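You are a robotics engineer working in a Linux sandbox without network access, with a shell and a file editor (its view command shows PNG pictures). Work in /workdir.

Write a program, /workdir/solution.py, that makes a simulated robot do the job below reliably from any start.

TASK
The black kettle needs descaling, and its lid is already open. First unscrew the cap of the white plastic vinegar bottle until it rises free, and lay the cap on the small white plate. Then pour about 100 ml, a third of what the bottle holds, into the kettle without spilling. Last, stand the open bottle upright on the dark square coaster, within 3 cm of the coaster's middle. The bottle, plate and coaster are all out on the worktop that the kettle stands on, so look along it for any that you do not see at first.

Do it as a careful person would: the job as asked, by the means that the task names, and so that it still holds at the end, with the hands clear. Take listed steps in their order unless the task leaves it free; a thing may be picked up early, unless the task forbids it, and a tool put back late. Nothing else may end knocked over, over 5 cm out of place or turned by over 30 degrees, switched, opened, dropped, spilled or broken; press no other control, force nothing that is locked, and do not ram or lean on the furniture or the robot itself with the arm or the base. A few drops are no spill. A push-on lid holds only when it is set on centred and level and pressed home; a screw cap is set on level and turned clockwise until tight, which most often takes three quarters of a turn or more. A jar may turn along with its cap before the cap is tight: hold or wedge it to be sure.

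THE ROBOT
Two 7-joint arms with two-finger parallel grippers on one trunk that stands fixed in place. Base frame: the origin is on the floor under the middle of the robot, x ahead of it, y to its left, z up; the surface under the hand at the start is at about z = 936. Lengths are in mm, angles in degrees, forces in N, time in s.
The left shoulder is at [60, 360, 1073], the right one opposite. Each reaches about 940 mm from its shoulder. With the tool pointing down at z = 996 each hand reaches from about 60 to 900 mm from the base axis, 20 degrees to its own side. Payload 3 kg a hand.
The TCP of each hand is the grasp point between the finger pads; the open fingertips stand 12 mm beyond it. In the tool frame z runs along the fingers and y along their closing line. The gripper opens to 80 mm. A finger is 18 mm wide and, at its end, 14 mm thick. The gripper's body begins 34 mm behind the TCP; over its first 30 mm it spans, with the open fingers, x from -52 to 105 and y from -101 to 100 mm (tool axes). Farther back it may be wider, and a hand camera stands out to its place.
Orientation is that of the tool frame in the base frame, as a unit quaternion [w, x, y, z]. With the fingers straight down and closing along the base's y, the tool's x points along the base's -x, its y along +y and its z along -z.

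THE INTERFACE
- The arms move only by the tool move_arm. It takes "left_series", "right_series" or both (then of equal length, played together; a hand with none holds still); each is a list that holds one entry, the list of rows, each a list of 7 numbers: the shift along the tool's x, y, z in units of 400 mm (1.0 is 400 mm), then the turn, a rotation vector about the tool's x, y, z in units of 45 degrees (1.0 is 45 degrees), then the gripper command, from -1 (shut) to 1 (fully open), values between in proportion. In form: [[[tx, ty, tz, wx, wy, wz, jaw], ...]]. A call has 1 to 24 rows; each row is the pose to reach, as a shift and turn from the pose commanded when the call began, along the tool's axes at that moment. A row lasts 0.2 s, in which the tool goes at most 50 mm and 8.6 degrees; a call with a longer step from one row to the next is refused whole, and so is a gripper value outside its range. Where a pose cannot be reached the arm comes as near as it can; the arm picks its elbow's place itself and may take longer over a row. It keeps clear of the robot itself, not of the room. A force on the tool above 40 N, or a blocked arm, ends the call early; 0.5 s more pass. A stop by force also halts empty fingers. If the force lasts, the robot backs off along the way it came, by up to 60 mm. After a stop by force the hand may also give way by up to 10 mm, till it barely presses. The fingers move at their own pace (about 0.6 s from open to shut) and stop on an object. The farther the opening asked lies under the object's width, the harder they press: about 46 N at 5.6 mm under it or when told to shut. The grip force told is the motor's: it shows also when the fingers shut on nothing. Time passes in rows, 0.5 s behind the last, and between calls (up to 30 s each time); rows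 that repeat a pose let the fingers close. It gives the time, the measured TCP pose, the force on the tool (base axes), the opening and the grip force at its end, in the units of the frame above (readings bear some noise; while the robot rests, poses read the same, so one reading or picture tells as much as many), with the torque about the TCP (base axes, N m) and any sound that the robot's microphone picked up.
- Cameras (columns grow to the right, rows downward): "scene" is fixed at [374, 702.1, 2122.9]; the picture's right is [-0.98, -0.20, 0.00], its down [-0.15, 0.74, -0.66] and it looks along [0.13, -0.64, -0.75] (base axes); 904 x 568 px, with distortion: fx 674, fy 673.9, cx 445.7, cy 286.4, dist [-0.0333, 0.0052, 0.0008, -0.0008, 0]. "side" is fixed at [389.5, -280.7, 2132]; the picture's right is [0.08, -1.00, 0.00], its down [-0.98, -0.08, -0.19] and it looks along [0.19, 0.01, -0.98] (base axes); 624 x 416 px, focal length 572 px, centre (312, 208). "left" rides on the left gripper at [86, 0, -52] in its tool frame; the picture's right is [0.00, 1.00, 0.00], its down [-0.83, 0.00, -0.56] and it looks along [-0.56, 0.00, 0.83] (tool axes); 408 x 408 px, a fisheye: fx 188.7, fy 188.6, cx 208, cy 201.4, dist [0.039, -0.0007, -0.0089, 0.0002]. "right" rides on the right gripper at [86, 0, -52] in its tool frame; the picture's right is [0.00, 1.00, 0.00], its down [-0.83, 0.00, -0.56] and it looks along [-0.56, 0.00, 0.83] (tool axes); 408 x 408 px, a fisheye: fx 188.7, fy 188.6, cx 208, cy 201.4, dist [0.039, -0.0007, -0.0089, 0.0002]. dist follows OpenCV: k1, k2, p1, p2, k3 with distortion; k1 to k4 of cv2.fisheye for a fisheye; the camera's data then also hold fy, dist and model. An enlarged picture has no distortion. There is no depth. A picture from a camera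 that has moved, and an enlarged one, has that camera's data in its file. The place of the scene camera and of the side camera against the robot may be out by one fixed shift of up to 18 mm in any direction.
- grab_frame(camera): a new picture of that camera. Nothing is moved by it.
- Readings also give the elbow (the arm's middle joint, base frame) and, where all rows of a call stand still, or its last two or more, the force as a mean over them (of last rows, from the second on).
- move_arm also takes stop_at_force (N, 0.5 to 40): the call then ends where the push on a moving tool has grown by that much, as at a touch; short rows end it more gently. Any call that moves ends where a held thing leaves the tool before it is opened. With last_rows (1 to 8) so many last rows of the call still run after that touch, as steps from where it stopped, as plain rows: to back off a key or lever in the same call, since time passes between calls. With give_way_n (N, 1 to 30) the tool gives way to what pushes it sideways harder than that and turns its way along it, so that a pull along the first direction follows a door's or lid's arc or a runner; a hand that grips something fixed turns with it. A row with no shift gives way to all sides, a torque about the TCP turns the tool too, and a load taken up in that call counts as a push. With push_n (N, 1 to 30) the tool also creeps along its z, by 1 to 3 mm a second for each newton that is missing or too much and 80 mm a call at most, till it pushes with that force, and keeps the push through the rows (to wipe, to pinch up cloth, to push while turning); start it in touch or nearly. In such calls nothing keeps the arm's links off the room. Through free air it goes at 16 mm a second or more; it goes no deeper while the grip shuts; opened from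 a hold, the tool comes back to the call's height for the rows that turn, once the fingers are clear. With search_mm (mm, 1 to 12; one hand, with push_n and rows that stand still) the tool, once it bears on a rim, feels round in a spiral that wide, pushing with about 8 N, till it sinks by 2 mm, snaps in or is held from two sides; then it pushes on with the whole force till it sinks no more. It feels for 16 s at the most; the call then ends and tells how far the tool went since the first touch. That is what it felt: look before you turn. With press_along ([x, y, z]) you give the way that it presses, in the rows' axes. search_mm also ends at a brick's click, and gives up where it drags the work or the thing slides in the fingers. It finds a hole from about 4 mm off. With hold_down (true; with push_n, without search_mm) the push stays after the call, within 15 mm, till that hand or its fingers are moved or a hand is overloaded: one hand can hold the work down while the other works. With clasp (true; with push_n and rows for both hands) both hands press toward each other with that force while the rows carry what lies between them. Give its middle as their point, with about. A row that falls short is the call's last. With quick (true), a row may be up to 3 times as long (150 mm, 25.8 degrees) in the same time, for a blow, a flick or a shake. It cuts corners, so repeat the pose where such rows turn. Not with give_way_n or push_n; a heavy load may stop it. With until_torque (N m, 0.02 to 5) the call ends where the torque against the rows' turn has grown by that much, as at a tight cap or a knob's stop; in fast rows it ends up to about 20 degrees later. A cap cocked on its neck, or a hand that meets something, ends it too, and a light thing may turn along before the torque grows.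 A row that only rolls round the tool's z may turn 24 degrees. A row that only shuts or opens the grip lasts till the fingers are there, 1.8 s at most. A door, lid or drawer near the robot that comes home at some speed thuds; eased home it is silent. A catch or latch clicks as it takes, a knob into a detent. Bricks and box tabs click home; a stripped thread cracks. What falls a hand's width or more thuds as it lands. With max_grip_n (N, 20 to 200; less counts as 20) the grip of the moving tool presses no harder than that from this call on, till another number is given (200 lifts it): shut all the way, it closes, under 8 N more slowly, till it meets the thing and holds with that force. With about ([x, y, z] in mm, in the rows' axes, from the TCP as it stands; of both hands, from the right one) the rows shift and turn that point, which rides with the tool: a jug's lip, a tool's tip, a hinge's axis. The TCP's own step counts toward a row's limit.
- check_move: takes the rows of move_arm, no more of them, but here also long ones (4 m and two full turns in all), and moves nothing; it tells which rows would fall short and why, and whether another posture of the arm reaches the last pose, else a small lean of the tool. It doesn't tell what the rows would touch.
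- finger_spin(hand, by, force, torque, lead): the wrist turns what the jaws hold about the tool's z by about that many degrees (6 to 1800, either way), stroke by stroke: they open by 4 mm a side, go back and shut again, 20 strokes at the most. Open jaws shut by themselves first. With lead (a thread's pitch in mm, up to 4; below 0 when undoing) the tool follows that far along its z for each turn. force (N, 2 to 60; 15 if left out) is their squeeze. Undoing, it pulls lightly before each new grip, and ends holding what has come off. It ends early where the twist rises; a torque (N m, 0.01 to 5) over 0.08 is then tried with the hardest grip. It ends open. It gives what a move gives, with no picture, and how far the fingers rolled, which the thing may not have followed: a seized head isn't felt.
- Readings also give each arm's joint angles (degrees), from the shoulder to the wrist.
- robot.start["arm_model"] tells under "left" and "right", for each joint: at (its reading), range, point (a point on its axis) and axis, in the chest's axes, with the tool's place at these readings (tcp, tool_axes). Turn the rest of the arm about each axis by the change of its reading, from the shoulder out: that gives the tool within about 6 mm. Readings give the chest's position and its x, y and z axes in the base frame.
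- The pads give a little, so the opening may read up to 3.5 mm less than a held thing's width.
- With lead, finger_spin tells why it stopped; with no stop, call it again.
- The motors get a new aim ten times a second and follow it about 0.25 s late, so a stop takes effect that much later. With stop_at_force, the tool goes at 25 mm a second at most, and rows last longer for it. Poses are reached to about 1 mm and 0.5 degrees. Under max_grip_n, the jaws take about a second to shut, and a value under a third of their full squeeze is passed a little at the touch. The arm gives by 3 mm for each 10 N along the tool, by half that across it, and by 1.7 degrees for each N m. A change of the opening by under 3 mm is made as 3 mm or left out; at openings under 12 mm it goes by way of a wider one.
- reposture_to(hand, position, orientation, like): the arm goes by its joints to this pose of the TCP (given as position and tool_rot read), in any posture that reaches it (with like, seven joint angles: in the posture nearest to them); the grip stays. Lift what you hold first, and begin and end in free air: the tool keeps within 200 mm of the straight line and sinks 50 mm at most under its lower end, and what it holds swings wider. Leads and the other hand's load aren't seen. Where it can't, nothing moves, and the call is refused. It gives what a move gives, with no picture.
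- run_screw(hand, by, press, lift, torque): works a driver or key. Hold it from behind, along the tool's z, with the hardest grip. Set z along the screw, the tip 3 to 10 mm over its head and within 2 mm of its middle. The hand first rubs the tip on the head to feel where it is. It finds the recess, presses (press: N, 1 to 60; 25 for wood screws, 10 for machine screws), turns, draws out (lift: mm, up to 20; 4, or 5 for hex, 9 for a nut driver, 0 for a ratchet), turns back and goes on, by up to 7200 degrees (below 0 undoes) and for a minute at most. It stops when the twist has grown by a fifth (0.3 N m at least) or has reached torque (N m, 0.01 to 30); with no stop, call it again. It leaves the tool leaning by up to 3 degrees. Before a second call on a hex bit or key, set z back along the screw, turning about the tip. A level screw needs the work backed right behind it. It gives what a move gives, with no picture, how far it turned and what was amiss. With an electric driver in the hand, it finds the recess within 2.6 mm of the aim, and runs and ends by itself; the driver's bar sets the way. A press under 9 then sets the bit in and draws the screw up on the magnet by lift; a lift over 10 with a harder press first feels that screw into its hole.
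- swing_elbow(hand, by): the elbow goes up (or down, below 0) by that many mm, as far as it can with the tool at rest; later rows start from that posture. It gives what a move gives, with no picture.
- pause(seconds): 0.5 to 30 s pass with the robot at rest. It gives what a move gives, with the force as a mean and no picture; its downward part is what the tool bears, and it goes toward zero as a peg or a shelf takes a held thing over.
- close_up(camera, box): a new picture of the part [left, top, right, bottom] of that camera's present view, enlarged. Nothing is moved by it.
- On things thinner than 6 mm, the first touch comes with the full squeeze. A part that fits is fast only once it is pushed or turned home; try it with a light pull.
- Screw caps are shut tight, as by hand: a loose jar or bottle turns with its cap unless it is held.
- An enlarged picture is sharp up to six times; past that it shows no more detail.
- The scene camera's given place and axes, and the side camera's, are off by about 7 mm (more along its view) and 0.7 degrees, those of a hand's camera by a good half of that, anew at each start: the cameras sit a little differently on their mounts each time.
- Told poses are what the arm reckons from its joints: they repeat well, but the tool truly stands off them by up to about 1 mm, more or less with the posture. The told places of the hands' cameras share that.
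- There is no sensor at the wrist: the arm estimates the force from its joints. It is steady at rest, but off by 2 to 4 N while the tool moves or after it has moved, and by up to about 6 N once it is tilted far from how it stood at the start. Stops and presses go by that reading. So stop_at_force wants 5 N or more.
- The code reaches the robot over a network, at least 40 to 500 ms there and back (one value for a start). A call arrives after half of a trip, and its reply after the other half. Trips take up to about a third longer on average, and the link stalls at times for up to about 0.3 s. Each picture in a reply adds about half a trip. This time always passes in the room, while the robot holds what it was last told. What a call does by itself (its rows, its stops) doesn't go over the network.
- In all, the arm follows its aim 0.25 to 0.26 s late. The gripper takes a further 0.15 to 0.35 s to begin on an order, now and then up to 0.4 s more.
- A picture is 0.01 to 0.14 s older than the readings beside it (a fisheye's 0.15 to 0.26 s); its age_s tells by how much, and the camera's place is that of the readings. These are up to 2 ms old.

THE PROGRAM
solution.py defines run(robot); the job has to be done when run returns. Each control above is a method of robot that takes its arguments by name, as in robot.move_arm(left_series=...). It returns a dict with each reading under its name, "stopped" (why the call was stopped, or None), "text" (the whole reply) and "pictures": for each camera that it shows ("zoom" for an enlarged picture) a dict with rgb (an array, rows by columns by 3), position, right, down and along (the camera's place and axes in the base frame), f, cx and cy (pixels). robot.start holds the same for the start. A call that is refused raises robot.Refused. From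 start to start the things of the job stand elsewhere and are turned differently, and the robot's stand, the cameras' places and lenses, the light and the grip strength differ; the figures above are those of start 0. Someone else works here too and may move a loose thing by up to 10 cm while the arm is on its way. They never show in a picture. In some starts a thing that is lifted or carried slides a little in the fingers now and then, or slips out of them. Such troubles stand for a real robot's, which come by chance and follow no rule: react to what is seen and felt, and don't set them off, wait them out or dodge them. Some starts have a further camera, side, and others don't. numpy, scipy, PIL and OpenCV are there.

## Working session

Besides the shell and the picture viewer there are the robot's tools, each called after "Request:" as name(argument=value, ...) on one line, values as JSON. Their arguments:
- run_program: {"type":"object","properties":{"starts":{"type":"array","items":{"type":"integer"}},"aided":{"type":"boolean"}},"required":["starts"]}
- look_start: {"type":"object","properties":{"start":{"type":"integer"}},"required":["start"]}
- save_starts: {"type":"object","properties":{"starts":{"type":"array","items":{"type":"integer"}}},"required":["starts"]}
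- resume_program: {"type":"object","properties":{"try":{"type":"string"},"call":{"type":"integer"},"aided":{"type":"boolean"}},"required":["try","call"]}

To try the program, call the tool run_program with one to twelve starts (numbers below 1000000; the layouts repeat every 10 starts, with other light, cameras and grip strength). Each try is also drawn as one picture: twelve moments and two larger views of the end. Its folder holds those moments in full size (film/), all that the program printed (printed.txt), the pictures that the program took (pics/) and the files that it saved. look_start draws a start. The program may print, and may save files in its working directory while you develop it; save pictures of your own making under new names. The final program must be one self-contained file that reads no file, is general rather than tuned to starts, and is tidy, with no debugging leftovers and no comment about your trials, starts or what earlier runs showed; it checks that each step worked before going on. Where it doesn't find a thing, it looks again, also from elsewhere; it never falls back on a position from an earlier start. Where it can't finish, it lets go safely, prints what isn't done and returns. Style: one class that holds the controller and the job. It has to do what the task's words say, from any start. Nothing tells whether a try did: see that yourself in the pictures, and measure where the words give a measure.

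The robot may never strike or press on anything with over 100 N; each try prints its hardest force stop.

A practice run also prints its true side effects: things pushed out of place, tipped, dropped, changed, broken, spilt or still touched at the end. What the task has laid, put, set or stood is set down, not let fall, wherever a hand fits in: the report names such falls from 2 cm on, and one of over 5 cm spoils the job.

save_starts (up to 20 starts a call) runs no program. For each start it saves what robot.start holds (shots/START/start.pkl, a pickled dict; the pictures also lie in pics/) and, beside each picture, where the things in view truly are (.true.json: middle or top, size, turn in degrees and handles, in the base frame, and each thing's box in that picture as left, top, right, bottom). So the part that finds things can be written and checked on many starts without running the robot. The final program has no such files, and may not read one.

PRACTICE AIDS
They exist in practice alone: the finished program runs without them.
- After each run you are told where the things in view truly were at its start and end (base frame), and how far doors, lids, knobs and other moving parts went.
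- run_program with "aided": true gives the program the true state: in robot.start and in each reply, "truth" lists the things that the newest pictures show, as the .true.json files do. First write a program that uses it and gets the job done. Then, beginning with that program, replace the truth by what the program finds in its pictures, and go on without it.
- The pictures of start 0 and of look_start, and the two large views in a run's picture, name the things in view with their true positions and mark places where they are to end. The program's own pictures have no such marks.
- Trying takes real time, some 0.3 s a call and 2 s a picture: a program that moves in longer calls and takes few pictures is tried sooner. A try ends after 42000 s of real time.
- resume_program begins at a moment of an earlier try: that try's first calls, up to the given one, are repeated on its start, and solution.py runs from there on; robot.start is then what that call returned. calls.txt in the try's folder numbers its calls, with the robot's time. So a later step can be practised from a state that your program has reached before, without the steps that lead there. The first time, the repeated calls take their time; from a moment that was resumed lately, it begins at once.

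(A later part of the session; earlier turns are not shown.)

Request:
run_program(starts=[1002,2113,3224,4335,5446,6557,7668,8779,9880,10991,12005,13017])

```text
start 1002: the program ran to its end; ended at 152 s after 78 calls; force stops 0; side effects: none; picture: runs/019_start1002/film.png
truly, at the start (base frame, mm): white vinegar bottle middle [468.0, -205.0, 1030.0], turned -3.0 degrees; used plate middle [432.0, 157.0, 944.0], turned 180.0 degrees; electric kettle middle [837.0, -521.0, 1050.0], turned -105.0 degrees; slate coaster middle [523.0, -11.0, 939.0], turned -138.0 degrees; lid middle [468.0, -205.0, 1119.0], turned -3.0 degrees
truly, at the end (base frame, mm): white vinegar bottle middle [529.0, -18.0, 1036.0], turned 28.0 degrees; used plate middle [432.0, 157.0, 944.0], turned 180.0 degrees; electric kettle middle [837.0, -521.0, 1050.0], turned -105.0 degrees; slate coaster middle [523.0, -11.0, 939.0], turned -138.0 degrees; lid middle [433.0, 157.0, 952.0], turned -104.0 degrees; dryer water tank middle [504.0, -88.0, 774.0], turned -90.0 degrees
truly, parts that move: tumble dryer programme dial turns from 0 (shut) to 300 (open) degrees: -0 at the start, -0 to -0 on the way, -0 at the end; washing machine start button slides from 0 (shut) to 2 (open) mm: -0 at the start, -0 to -0 on the way, -0 at the end; washing machine power button slides from 0 (shut) to 2 (open) mm: -0 at the start, -0 to -0 on the way, -0 at the end; kettle switch turns from 0 (shut) to 14 (open) degrees: 0 at the start, 0 to 0 on the way, 0 at the end; washing machine programme dial turns from 0 (shut) to 315 (open) degrees: -0 at the start, -0 to -0 on the way, -0 at the end; washing machine soap drawer slides from 0 (shut) to 190 (open) mm: 0 at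 the start, 0 to 0 on the way, 0 at the end; kettle lid turns from 0 (shut) to 82 (open) degrees: 82 at the start, 81.9 to 82 on the way, 81.9 at the end
Poured about 100 ml, 43 ml of it weighed at rest.
Done.

start 2113: the program ran to its end; ended at 169 s after 83 calls; force stops 0; side effects: none; picture: runs/019_start2113/film.png
truly, at the start (base frame, mm): white vinegar bottle middle [479.0, -286.0, 1030.0], turned 24.0 degrees; used plate middle [422.0, 109.0, 944.0], turned -72.0 degrees; electric kettle middle [787.0, -571.0, 1050.0], turned -105.0 degrees; slate coaster middle [520.0, -119.0, 939.0], turned 45.0 degrees; lid middle [479.0, -286.0, 1119.0], turned 24.0 degrees
truly, at the end (base frame, mm): white vinegar bottle middle [523.0, -118.0, 1036.0], turned 48.0 degrees; used plate middle [422.0, 108.0, 944.0], turned -72.0 degrees; electric kettle middle [787.0, -571.0, 1050.0], turned -105.0 degrees; slate coaster middle [520.0, -119.0, 939.0], turned 45.0 degrees; lid middle [422.0, 108.0, 952.0], turned 112.0 degrees; dryer water tank middle [454.0, -138.0, 774.0], turned -90.0 degrees
truly, parts that move: tumble dryer programme dial turns from 0 (shut) to 300 (open) degrees: -0 at the start, -0 to -0 on the way, -0 at the end; washing machine start button slides from 0 (shut) to 2 (open) mm: -0 at the start, -0 to -0 on the way, -0 at the end; washing machine power button slides from 0 (shut) to 2 (open) mm: -0 at the start, -0 to -0 on the way, -0 at the end; kettle switch turns from 0 (shut) to 14 (open) degrees: 0 at the start, 0 to 0 on the way, 0 at the end; washing machine programme dial turns from 0 (shut) to 315 (open) degrees: -0 at the start, -0 to -0 on the way, -0 at the end; washing machine soap drawer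 slides from 0 (shut) to 190 (open) mm: 0 at the start, 0 to 0 on the way, 0 at the end; kettle lid turns from 0 (shut) to 82 (open) degrees: 82 at the start, 81.9 to 82 on the way, 81.9 at the end
Poured about 100 ml, 45 ml of it weighed at rest.
Done.

start 3224: the program ran to its end; ended at 138 s after 77 calls; force stops 0; side effects: none; picture: runs/019_start3224/film.png
truly, at the start (base frame, mm): white vinegar bottle middle [598.0, -104.0, 1030.0], turned 147.0 degrees; used plate middle [522.0, 200.0, 944.0], turned -14.0 degrees; electric kettle middle [887.0, -470.0, 1050.0], turned -105.0 degrees; slate coaster middle [702.0, 19.0, 939.0], turned 14.0 degrees; lid middle [598.0, -104.0, 1119.0], turned 147.0 degrees
truly, at the end (base frame, mm): white vinegar bottle middle [703.0, 15.0, 1036.0], turned 165.0 degrees; used plate middle [522.0, 200.0, 944.0], turned -14.0 degrees; electric kettle middle [887.0, -470.0, 1050.0], turned -105.0 degrees; slate coaster middle [702.0, 19.0, 939.0], turned 14.0 degrees; lid middle [522.0, 200.0, 952.0], turned 30.0 degrees; kettle switch middle [787.0, -469.0, 974.0], turned to 0.0 degrees (shut 0.0, open 14.0)
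truly, parts that move: tumble dryer programme dial turns from 0 (shut) to 300 (open) degrees: -0 at the start, -0 to -0 on the way, -0 at the end; washing machine start button slides from 0 (shut) to 2 (open) mm: -0 at the start, -0 to -0 on the way, -0 at the end; washing machine power button slides from 0 (shut) to 2 (open) mm: -0 at the start, -0 to -0 on the way, -0 at the end; kettle switch turns from 0 (shut) to 14 (open) degrees: 0 at the start, 0 to 0 on the way, 0 at the end; washing machine programme dial turns from 0 (shut) to 315 (open) degrees: -0 at the start, -0 to -0 on the way, -0 at the end; washing machine soap drawer slides from 0 (shut) to 190 (open) mm: 0 at the start, 0 to 0 on the way, 0 at the end; kettle lid turns from 0 (shut) to 82 (open) degrees: 82 at the start, 81.9 to 82 on the way, 81.9 at the end
Poured about 100 ml, 45 ml of it weighed at rest.
Done.

start 4335: the program ran to its end; ended at 180 s after 85 calls; force stops 0; side effects: none; picture: runs/019_start4335/film.png
truly, at the start (base frame, mm): white vinegar bottle middle [807.0, -103.0, 1030.0], turned 166.0 degrees; used plate middle [613.0, 160.0, 944.0], turned 11.0 degrees; electric kettle middle [887.0, -470.0, 1050.0], turned -105.0 degrees; slate coaster middle [826.0, 100.0, 939.0], turned -39.0 degrees
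truly, at the end (base frame, mm): white vinegar bottle middle [828.0, 106.0, 1036.0], turned -151.0 degrees; used plate middle [613.0, 160.0, 944.0], turned 11.0 degrees; electric kettle middle [887.0, -470.0, 1050.0], turned -105.0 degrees; slate coaster middle [826.0, 100.0, 939.0], turned -39.0 degrees; lid middle [613.0, 161.0, 952.0], turned 43.0 degrees; kettle lid middle [882.0, -492.0, 1208.0], turned to 81.9 degrees (shut 0.0, open 82.0)
truly, parts that move: kettle switch turns from 0 (shut) to 14 (open) degrees: 0 at the start, 0 to 0 on the way, 0 at the end; kettle lid turns from 0 (shut) to 82 (open) degrees: 82 at the start, 81.9 to 82 on the way, 81.9 at the end; tumble dryer programme dial turns from 0 (shut) to 300 (open) degrees: -0 at the start, -0 to -0 on the way, -0 at the end; washing machine start button slides from 0 (shut) to 2 (open) mm: -0 at the start, -0 to -0 on the way, -0 at the end; washing machine power button slides from 0 (shut) to 2 (open) mm: -0 at the start, -0 to -0 on the way, -0 at the end; washing machine programme dial turns from 0 (shut) to 315 (open) degrees: -0 at the start, -0 to -0 on the way, -0 at the end
Poured about 104 ml, 59 ml of it weighed at rest.
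Done.

start 5446: the program ran to its end; ended at 166 s after 82 calls; force stops 0; side effects: none; picture: runs/019_start5446/film.png
truly, at the start (base frame, mm): white vinegar bottle middle [591.0, -279.0, 1030.0], turned -79.0 degrees; used plate middle [489.0, 74.0, 944.0], turned 71.0 degrees; electric kettle middle [787.0, -571.0, 1050.0], turned -105.0 degrees; slate coaster middle [540.0, -130.0, 939.0], turned 83.0 degrees; lid middle [591.0, -279.0, 1119.0], turned -79.0 degrees
truly, at the end (base frame, mm): white vinegar bottle middle [547.0, -141.0, 1036.0], turned -62.0 degrees; used plate middle [489.0, 74.0, 944.0], turned 71.0 degrees; electric kettle middle [787.0, -571.0, 1050.0], turned -105.0 degrees; slate coaster middle [540.0, -130.0, 939.0], turned 83.0 degrees; lid middle [491.0, 74.0, 952.0], turned 3.0 degrees; kettle switch middle [687.0, -569.0, 974.0], turned to 0.0 degrees (shut 0.0, open 14.0); dryer water tank middle [454.0, -138.0, 774.0], turned -90.0 degrees
truly, parts that move: kettle switch turns from 0 (shut) to 14 (open) degrees: 0 at the start, 0 to 0 on the way, 0 at the end; tumble dryer programme dial turns from 0 (shut) to 300 (open) degrees: -0 at the start, -0 to -0 on the way, -0 at the end; washing machine start button slides from 0 (shut) to 2 (open) mm: -0 at the start, -0 to -0 on the way, -0 at the end; kettle lid turns from 0 (shut) to 82 (open) degrees: 82 at the start, 81.9 to 82 on the way, 81.9 at the end; washing machine programme dial turns from 0 (shut) to 315 (open) degrees: -0 at the start, -0 to -0 on the way, -0 at the end
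Poured about 100 ml, 43 ml of it weighed at rest.
Done.

start 6557: the program ran to its end; ended at 152 s after 82 calls; force stops 1, the hardest at 40 N; side effects: none; picture: runs/019_start6557/film.png
truly, at the start (base frame, mm): white vinegar bottle middle [666.0, -124.0, 1030.0], turned -60.0 degrees; used plate middle [426.0, 154.0, 944.0], turned -84.0 degrees; electric kettle middle [787.0, -471.0, 1050.0], turned -105.0 degrees; slate coaster middle [615.0, 31.0, 939.0], turned -100.0 degrees; lid middle [666.0, -124.0, 1119.0], turned -60.0 degrees; kettle lid middle [782.0, -492.0, 1208.0], turned to 82.0 degrees (shut 0.0, open 82.0)
truly, at the end (base frame, mm): white vinegar bottle middle [625.0, 33.0, 1036.0], turned -36.0 degrees; used plate middle [426.0, 154.0, 944.0], turned -84.0 degrees; electric kettle middle [787.0, -471.0, 1050.0], turned -105.0 degrees; slate coaster middle [615.0, 31.0, 939.0], turned -100.0 degrees; lid middle [425.0, 153.0, 952.0], turned 180.0 degrees; kettle switch middle [687.0, -469.0, 974.0], turned to 0.0 degrees (shut 0.0, open 14.0); kettle lid middle [782.0, -492.0, 1208.0], turned to 81.9 degrees (shut 0.0, open 82.0)
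truly, parts that move: kettle lid turns from 0 (shut) to 82 (open) degrees: 82 at the start, 81.9 to 82 on the way, 81.9 at the end; kettle switch turns from 0 (shut) to 14 (open) degrees: 0 at the start, 0 to 0 on the way, 0 at the end; tumble dryer programme dial turns from 0 (shut) to 300 (open) degrees: -0 at the start, -0 to -0 on the way, -0 at the end; washing machine programme dial turns from 0 (shut) to 315 (open) degrees: -0 at the start, -0 to -0 on the way, -0 at the end
Poured about 97 ml, 41 ml of it weighed at rest.
Done.

start 7668: the program ran to its end; ended at 168 s after 82 calls; force stops 0; side effects: none; picture: runs/019_start7668/film.png
truly, at the start (base frame, mm): white vinegar bottle middle [637.0, -186.0, 1030.0], turned -51.0 degrees; used plate middle [494.0, 188.0, 944.0], turned -64.0 degrees; electric kettle middle [887.0, -470.0, 1050.0], turned -105.0 degrees; slate coaster middle [648.0, -30.0, 939.0], turned 53.0 degrees; lid middle [637.0, -186.0, 1119.0], turned -51.0 degrees
truly, at the end (base frame, mm): white vinegar bottle middle [650.0, -33.0, 1036.0], turned -40.0 degrees; used plate middle [494.0, 188.0, 944.0], turned -64.0 degrees; electric kettle middle [887.0, -470.0, 1050.0], turned -105.0 degrees; slate coaster middle [648.0, -30.0, 939.0], turned 53.0 degrees; lid middle [493.0, 188.0, 952.0], turned -160.0 degrees; kettle switch middle [787.0, -469.0, 974.0], turned to 0.0 degrees (shut 0.0, open 14.0); dryer water tank middle [554.0, -38.0, 774.0], turned -90.0 degrees
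truly, parts that move: tumble dryer programme dial turns from 0 (shut) to 300 (open) degrees: -0 at the start, -0 to -0 on the way, -0 at the end; kettle switch turns from 0 (shut) to 14 (open) degrees: 0 at the start, 0 to 0 on the way, 0 at the end; kettle lid turns from 0 (shut) to 82 (open) degrees: 82 at the start, 81.9 to 82 on the way, 81.9 at the end; washing machine programme dial turns from 0 (shut) to 315 (open) degrees: -0 at the start, -0 to -0 on the way, -0 at the end; washing machine soap drawer slides from 0 (shut) to 190 (open) mm: 0 at the start, 0 to 0 on the way, 0 at the end
Poured about 99 ml, 45 ml of it weighed at rest.
Done.

start 8779: the program ran to its end; ended at 150 s after 82 calls; force stops 0; side effects: none; picture: runs/019_start8779/film.png
truly, at the start (base frame, mm): white vinegar bottle middle [720.0, -210.0, 1030.0], turned -17.0 degrees; used plate middle [534.0, 85.0, 944.0], turned -66.0 degrees; electric kettle middle [837.0, -470.0, 1050.0], turned -105.0 degrees; slate coaster middle [735.0, 35.0, 939.0], turned -143.0 degrees
truly, at the end (base frame, mm): white vinegar bottle middle [736.0, 35.0, 1036.0], turned 27.0 degrees; used plate middle [534.0, 85.0, 944.0], turned -66.0 degrees; electric kettle middle [837.0, -470.0, 1050.0], turned -105.0 degrees; slate coaster middle [735.0, 35.0, 939.0], turned -143.0 degrees; lid middle [533.0, 85.0, 952.0], turned -132.0 degrees; kettle lid middle [832.0, -492.0, 1208.0], turned to 81.9 degrees (shut 0.0, open 82.0); kettle switch middle [737.0, -469.0, 974.0], turned to 0.0 degrees (shut 0.0, open 14.0); kettle base middle [845.0, -440.0, 947.0], turned -105.0 degrees
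truly, parts that move: kettle lid turns from 0 (shut) to 82 (open) degrees: 82 at the start, 81.9 to 82 on the way, 81.9 at the end; kettle switch turns from 0 (shut) to 14 (open) degrees: 0 at the start, 0 to 0 on the way, 0 at the end; tumble dryer programme dial turns from 0 (shut) to 300 (open) degrees: -0 at the start, -0 to -0 on the way, -0 at the end; washing machine programme dial turns from 0 (shut) to 315 (open) degrees: -0 at the start, -0 to -0 on the way, -0 at the end
Poured about 98 ml, 43 ml of it weighed at rest.
Done.

start 9880: the program ran to its end; ended at 169 s after 98 calls; force stops 0; side effects: none; picture: runs/019_start9880/film.png
truly, at the start (base frame, mm): white vinegar bottle middle [597.0, -189.0, 1030.0], turned -43.0 degrees; used plate middle [537.0, 141.0, 944.0], turned -121.0 degrees; electric kettle middle [837.0, -521.0, 1050.0], turned -105.0 degrees; slate coaster middle [656.0, -63.0, 939.0], turned -77.0 degrees; lid middle [597.0, -189.0, 1119.0], turned -43.0 degrees
truly, at the end (base frame, mm): white vinegar bottle middle [662.0, -65.0, 1036.0], turned -32.0 degrees; used plate middle [537.0, 141.0, 944.0], turned -121.0 degrees; electric kettle middle [837.0, -521.0, 1050.0], turned -105.0 degrees; slate coaster middle [656.0, -63.0, 939.0], turned -77.0 degrees; lid middle [538.0, 141.0, 952.0], turned -155.0 degrees; kettle switch middle [737.0, -519.0, 974.0], turned to 0.0 degrees (shut 0.0, open 14.0); kettle lid middle [832.0, -542.0, 1208.0], turned to 81.9 degrees (shut 0.0, open 82.0)
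truly, parts that move: tumble dryer programme dial turns from 0 (shut) to 300 (open) degrees: -0 at the start, -0 to -0 on the way, -0 at the end; washing machine start button slides from 0 (shut) to 2 (open) mm: -0 at the start, -0 to -0 on the way, -0 at the end; washing machine power button slides from 0 (shut) to 2 (open) mm: -0 at the start, -0 to -0 on the way, -0 at the end; kettle switch turns from 0 (shut) to 14 (open) degrees: 0 at the start, 0 to 0 on the way, 0 at the end; washing machine programme dial turns from 0 (shut) to 315 (open) degrees: -0 at the start, -0 to -0 on the way, -0 at the end; washing machine soap drawer slides from 0 (shut) to 190 (open) mm: 0 at the start, 0 to 0 on the way, 0 at the end; kettle lid turns from 0 (shut) to 82 (open) degrees: 82 at the start, 81.9 to 82 on the way, 81.9 at the end
Poured about 98 ml, 56 ml of it weighed at rest.
Done.

start 10991: the program ran to its end; ended at 154 s after 82 calls; force stops 0; side effects: none; picture: runs/019_start10991/film.png
truly, at the start (base frame, mm): white vinegar bottle middle [804.0, -113.0, 1030.0], turned -36.0 degrees; used plate middle [586.0, 207.0, 944.0], turned -180.0 degrees; electric kettle middle [887.0, -470.0, 1050.0], turned -105.0 degrees; slate coaster middle [711.0, 32.0, 939.0], turned -127.0 degrees
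truly, at the end (base frame, mm): white vinegar bottle middle [723.0, 28.0, 1036.0], turned -33.0 degrees; used plate middle [586.0, 207.0, 944.0], turned 180.0 degrees; electric kettle middle [887.0, -470.0, 1050.0], turned -105.0 degrees; slate coaster middle [711.0, 32.0, 939.0], turned -127.0 degrees; lid middle [585.0, 207.0, 952.0], turned -163.0 degrees
truly, parts that move: kettle switch turns from 0 (shut) to 14 (open) degrees: 0 at the start, 0 to 0 on the way, 0 at the end; tumble dryer programme dial turns from 0 (shut) to 300 (open) degrees: -0 at the start, -0 to -0 on the way, -0 at the end; kettle lid turns from 0 (shut) to 82 (open) degrees: 82 at the start, 81.9 to 82 on the way, 81.9 at the end; washing machine start button slides from 0 (shut) to 2 (open) mm: -0 at the start, -0 to -0 on the way, -0 at the end; washing machine power button slides from 0 (shut) to 2 (open) mm: -0 at the start, -0 to -0 on the way, -0 at the end; washing machine programme dial turns from 0 (shut) to 315 (open) degrees: -0 at the start, -0 to -0 on the way, -0 at the end; washing machine soap drawer slides from 0 (shut) to 190 (open) mm: 0 at the start, 0 to 0 on the way, 0 at the end
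Poured about 98 ml, 37 ml of it weighed at rest.
Done.

start 12005: the program ran to its end; ended at 153 s after 83 calls; force stops 0; side effects: none; picture: runs/019_start12005/film.png
truly, at the start (base frame, mm): white vinegar bottle middle [807.0, -103.0, 1030.0], turned 166.0 degrees; used plate middle [613.0, 160.0, 944.0], turned 11.0 degrees; electric kettle middle [887.0, -470.0, 1050.0], turned -105.0 degrees; slate coaster middle [826.0, 100.0, 939.0], turned -39.0 degrees
truly, at the end (base frame, mm): white vinegar bottle middle [826.0, 99.0, 1036.0], turned -151.0 degrees; used plate middle [613.0, 160.0, 944.0], turned 11.0 degrees; electric kettle middle [887.0, -470.0, 1050.0], turned -105.0 degrees; slate coaster middle [826.0, 100.0, 939.0], turned -39.0 degrees; lid middle [613.0, 160.0, 952.0], turned 50.0 degrees; kettle lid middle [882.0, -492.0, 1208.0], turned to 81.9 degrees (shut 0.0, open 82.0)
truly, parts that move: kettle switch turns from 0 (shut) to 14 (open) degrees: 0 at the start, 0 to 0 on the way, 0 at the end; kettle lid turns from 0 (shut) to 82 (open) degrees: 82 at the start, 81.9 to 82 on the way, 81.9 at the end; tumble dryer programme dial turns from 0 (shut) to 300 (open) degrees: -0 at the start, -0 to -0 on the way, -0 at the end; washing machine programme dial turns from 0 (shut) to 315 (open) degrees: -0 at the start, -0 to -0 on the way, -0 at the end
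Poured about 100 ml, 46 ml of it weighed at rest.
Done.

start 13017: the program ran to its end; ended at 152 s after 82 calls; force stops 0; side effects: none; picture: runs/019_start13017/film.png
truly, at the start (base frame, mm): white vinegar bottle middle [666.0, -124.0, 1030.0], turned -60.0 degrees; used plate middle [426.0, 154.0, 944.0], turned -83.0 degrees; electric kettle middle [787.0, -470.0, 1050.0], turned -105.0 degrees; slate coaster middle [615.0, 31.0, 939.0], turned -100.0 degrees; kettle lid middle [782.0, -492.0, 1208.0], turned to 82.0 degrees (shut 0.0, open 82.0); lid middle [666.0, -124.0, 1119.0], turned -60.0 degrees
truly, at the end (base frame, mm): white vinegar bottle middle [615.0, 22.0, 1036.0], turned -36.0 degrees; used plate middle [426.0, 154.0, 944.0], turned -83.0 degrees; electric kettle middle [787.0, -470.0, 1050.0], turned -105.0 degrees; slate coaster middle [615.0, 31.0, 939.0], turned -100.0 degrees; lid middle [425.0, 152.0, 952.0], turned 178.0 degrees; kettle switch middle [687.0, -469.0, 974.0], turned to 0.0 degrees (shut 0.0, open 14.0); kettle lid middle [782.0, -492.0, 1208.0], turned to 81.9 degrees (shut 0.0, open 82.0)
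truly, parts that move: kettle lid turns from 0 (shut) to 82 (open) degrees: 82 at the start, 81.9 to 82 on the way, 81.9 at the end; kettle switch turns from 0 (shut) to 14 (open) degrees: 0 at the start, 0 to 0 on the way, 0 at the end; tumble dryer programme dial turns from 0 (shut) to 300 (open) degrees: -0 at the start, -0 to -0 on the way, -0 at the end; washing machine start button slides from 0 (shut) to 2 (open) mm: -0 at the start, -0 to -0 on the way, -0 at the end; tumble dryer start button slides from 0 (shut) to 2 (open) mm: -0 at the start, -0 to -0 on the way, -0 at the end; washing machine power button slides from 0 (shut) to 2 (open) mm: -0 at the start, -0 to -0 on the way, -0 at the end; washing machine programme dial turns from 0 (shut) to 315 (open) degrees: -0 at the start, -0 to -0 on the way, -0 at the end
Poured about 99 ml, 40 ml of it weighed at rest.
Done.
```

```bash
cd /workdir; md5sum solution.py dev/final_v1.py; ls runs | tail -30; ls runs/019_start6557; cat runs/019_start6557/printed.txt; echo; cat runs/019_start6557/calls.txt | cut -c1-220
```

```text
584812d468dd718c9f188e34a02bcba1  solution.py
584812d468dd718c9f188e34a02bcba1  dev/final_v1.py
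017_start64
017_start65
017_start66
017_start67
017_start68
017_start69
018_start70
018_start71
018_start72
018_start73
018_start74
018_start75
018_start76
018_start77
018_start78
018_start79
018_start80
018_start81
019_start1002
019_start10991
019_start12005
019_start13017
019_start2113
019_start3224
019_start4335
019_start5446
019_start6557
019_start7668
019_start8779
019_start9880
calls.txt
film
film.png
pics
printed.txt
solution.py
Poured about 97 ml, 41 ml of it weighed at rest.
Done.

1 3.1 s move_arm
2 5.8 s reposture_to
3 8.4 s move_arm
4 8.5 s grab_frame
5 10.6 s move_arm
6 10.7 s grab_frame
7 12.7 s move_arm
8 12.8 s grab_frame
9 14.3 s move_arm
10 14.4 s grab_frame
11 16.1 s move_arm
12 18.0 s move_arm
13 19.8 s move_arm
14 19.9 s grab_frame
15 23.7 s move_arm
16 23.8 s grab_frame
17 29.4 s move_arm
18 29.5 s grab_frame
19 34.0 s move_arm
20 34.1 s grab_frame
21 35.6 s move_arm
22 37.8 s move_arm
23 39.2 s move_arm
24 61.5 s finger_spin
25 63.2 s move_arm
26 64.7 s move_arm
27 67.6 s move_arm
28 67.7 s grab_frame
29 69.6 s move_arm
30 69.7 s grab_frame
31 71.4 s move_arm
32 72.8 s move_arm
33 74.8 s move_arm
34 76.2 s move_arm
35 77.8 s move_arm
36 77.9 s grab_frame
37 79.6 s move_arm
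38 82.0 s move_arm
39 84.0 s move_arm
40 85.8 s move_arm
41 85.9 s grab_frame
42 89.4 s move_arm
43 89.5 s grab_frame
44 90.2 s grab_frame
45 92.7 s move_arm
46 98.1 s move_arm
47 98.2 s grab_frame
48 99.1 s grab_frame
49 100.4 s move_arm
50 102.6 s move_arm
51 103.6 s move_arm
52 104.6 s move_arm
53 105.6 s move_arm
54 106.6 s move_arm
55 107.8 s move_arm
56 108.8 s move_arm
57 109.9 s move_arm
58 110.9 s move_arm
59 111.9 s move_arm
60 113.2 s move_arm
61 114.2 s move_arm
62 115.2 s move_arm
63 116.2 s move_arm
64 117.2 s move_arm
65 118.4 s move_arm
66 119.4 s move_arm
67 125.1 s move_arm
68 128.4 s move_arm
69 128.6 s grab_frame
70 131.5 s move_arm
71 135.5 s move_arm
72 135.6 s grab_frame
73 136.2 s grab_frame
74 138.7 s move_arm
75 138.8 s grab_frame
76 143.7 s move_arm
77 144.9 s move_arm
78 147.1 s move_arm
79 149.7 s move_arm
80 149.8 s grab_frame
81 151.9 s move_arm
82 151.9 s grab_frame
```

```bash
cd /workdir; cat dev/v1.py; echo ------; cat dev/v2.py; echo -----; cat runs/019_start9880/printed.txt; cat runs/019_start9880/calls.txt | cut -c1-200
```

```text
from rp import *
import re,json,os
from PIL import Image,ImageDraw
ends=[];pours=[]
for d in sorted(glob.glob('/workdir/runs/018*')):
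    f=sorted(glob.glob(d+'/pics/*_left.png'))[-1]
    im=Image.open(f).convert('RGB').crop((110,20,400,260)).resize((420,348),Image.LANCZOS); ImageDraw.Draw(im).text((4,4),d[-2:],fill=(255,0,0)); ends.append(im)
    C=[(float(m[1]),m[2]) for m in re.findall(r'(\d+) ([\d.]+) s (\w+)',open(d+'/calls.txt').read())]
    k=''.join('m' if c[1]=='move_arm' else 'x' for c in C); m=max(re.finditer('m+',k),key=lambda m:len(m[0])); tend=C[m.end()-3][0]
    F=sorted(glob.glob(d+'/film/*.png')); T=np.array([float(re.search(r'_(\d+)s',os.path.basename(f))[1]) for f in F])
    i=np.argmin(abs(T-(tend-5))); im=Image.open(F[i]).convert('RGB'); w,h=im.size
    im=im.crop((int(w*.45),int(h*.2),int(w*.98),int(h*.95))).resize((420,372),Image.LANCZOS); ImageDraw.Draw(im).text((4,4),f"{d[-2:]} {T[i]-tend:+.0f}s",fill=(255,0,0)); pours.append(im)
    # how the bottle sat in the fingers, from the saved pictures
    out=[]; cam=None
    for p in sorted(glob.glob(d+'/pics/*_right.png')):
        j=json.load(open(p[:-4]+'.json')); pic=dict(j,rgb=np.array(Image.open(p).convert('RGB')))
        if cam is None: cam=calibrate(make_view(pic)); continue
        v=make_view(pic); v.eye,v.axes,_=cam; hide(v,own_parts(68))
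        def up(eye):
            P,t=silhouette(BODY_PARTS,eye,1.5); return P[P[:,2]>100],t[P[:,2]>100]
        n=int(os.path.basename(p)[:3])
        hold,s=max((fit_outline([v],None,up,seat,g) for g in block(range(0,49,12),[0],[0])),key=lambda f:f[1])
        if s>0.6: out.append(round(hold[0]))
    print(d[-2:],out,flush=True)
for name,L in(('ends',ends),('pours',pours)):
    w,h=L[0].size; M=Image.new('RGB',(4*w,3*h))
    for i,im in enumerate(L): M.paste(im,(i%4*w,i//4*h))
    M.save(f'/workdir/view/{name}.png')
------
from rp import *
import json,os
from PIL import Image
rows=[]
for s in ('75','79'):
    d=f'/workdir/runs/018_start{s}'; P=sorted(glob.glob(d+'/pics/*_right.png')); ims=[]
    for i,p in enumerate(P[:9]):
        j=json.load(open(p[:-4]+'.json')); pic=dict(j,rgb=np.array(Image.open(p).convert('RGB')))
        if i==0: cam=calibrate(make_view(pic)); continue
        if i not in(5,6,7): continue
        v=make_view(pic); v.eye,v.axes,_=cam; hide(v,own_parts(68))
        def up(eye):
            Q,t=silhouette(SHAPES['bottle'][1],eye,1.5); return Q[Q[:,2]>100],t[Q[:,2]>100]
        hold,sup=max((fit_outline([v],None,up,seat,g) for g in block(range(0,49,8),[-4,0,4],[0])),key=lambda f:f[1])
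        print(s,os.path.basename(p),hold,round(sup,2),'camera z',round(j['position'][2])); ims.append(pic['rgb'])
    rows.append(np.hstack(ims))
Image.fromarray(np.vstack(rows)).save('/workdir/view/a.png')
-----
Poured about 98 ml, 56 ml of it weighed at rest.
Done.
1 3.1 s move_arm
2 5.9 s reposture_to
3 7.9 s move_arm
4 8.0 s grab_frame
5 10.1 s move_arm
6 10.3 s grab_frame
7 12.2 s move_arm
8 12.3 s grab_frame
9 13.9 s move_arm
10 14.0 s grab_frame
11 15.7 s move_arm
12 17.6 s move_arm
13 19.5 s move_arm
14 19.6 s grab_frame
15 22.6 s move_arm
16 22.7 s grab_frame
17 24.7 s move_arm
18 24.8 s grab_frame
19 26.7 s move_arm
20 28.1 s move_arm
21 30.3 s move_arm
22 32.7 s move_arm
23 34.0 s move_arm
24 34.1 s grab_frame
25 36.2 s move_arm
26 36.3 s grab_frame
27 38.2 s move_arm
28 38.4 s grab_frame
29 39.9 s move_arm
30 40.0 s grab_frame
31 41.7 s move_arm
32 43.6 s move_arm
33 43.8 s grab_frame
34 48.5 s move_arm
35 48.6 s grab_frame
36 50.2 s move_arm
37 52.2 s move_arm
38 54.1 s move_arm
39 76.4 s finger_spin
40 78.2 s move_arm
41 79.7 s move_arm
42 82.5 s move_arm
43 82.6 s grab_frame
44 84.5 s move_arm
45 84.6 s grab_frame
46 86.3 s move_arm
47 87.8 s move_arm
48 90.1 s move_arm
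49 91.5 s move_arm
50 93.1 s move_arm
51 93.2 s grab_frame
52 94.9 s move_arm
53 97.3 s move_arm
54 99.7 s move_arm
55 101.5 s move_arm
56 101.7 s grab_frame
57 105.5 s move_arm
58 105.6 s grab_frame
59 106.5 s grab_frame
60 109.1 s move_arm
61 114.5 s move_arm
62 114.6 s grab_frame
63 115.5 s grab_frame
64 116.8 s move_arm
65 119.0 s move_arm
66 120.0 s move_arm
67 121.0 s move_arm
68 122.0 s move_arm
69 123.1 s move_arm
70 124.3 s move_arm
71 125.3 s move_arm
72 126.3 s move_arm
73 127.4 s move_arm
74 128.4 s move_arm
75 129.7 s move_arm
76 130.7 s move_arm
77 131.7 s move_arm
78 132.8 s move_arm
79 133.8 s move_arm
80 135.0 s move_arm
81 136.1 s move_arm
82 137.1 s move_arm
83 142.6 s move_arm
84 146.0 s move_arm
85 146.1 s grab_frame
86 149.1 s move_arm
87 152.3 s move_arm
88 152.4 s grab_frame
89 153.1 s grab_frame
90 155.6 s move_arm
91 155.8 s grab_frame
92 160.4 s move_arm
93 161.8 s move_arm
94 164.0 s move_arm
95 166.7 s move_arm
96 166.8 s grab_frame
97 168.9 s move_arm
98 169.0 s grab_frame
```

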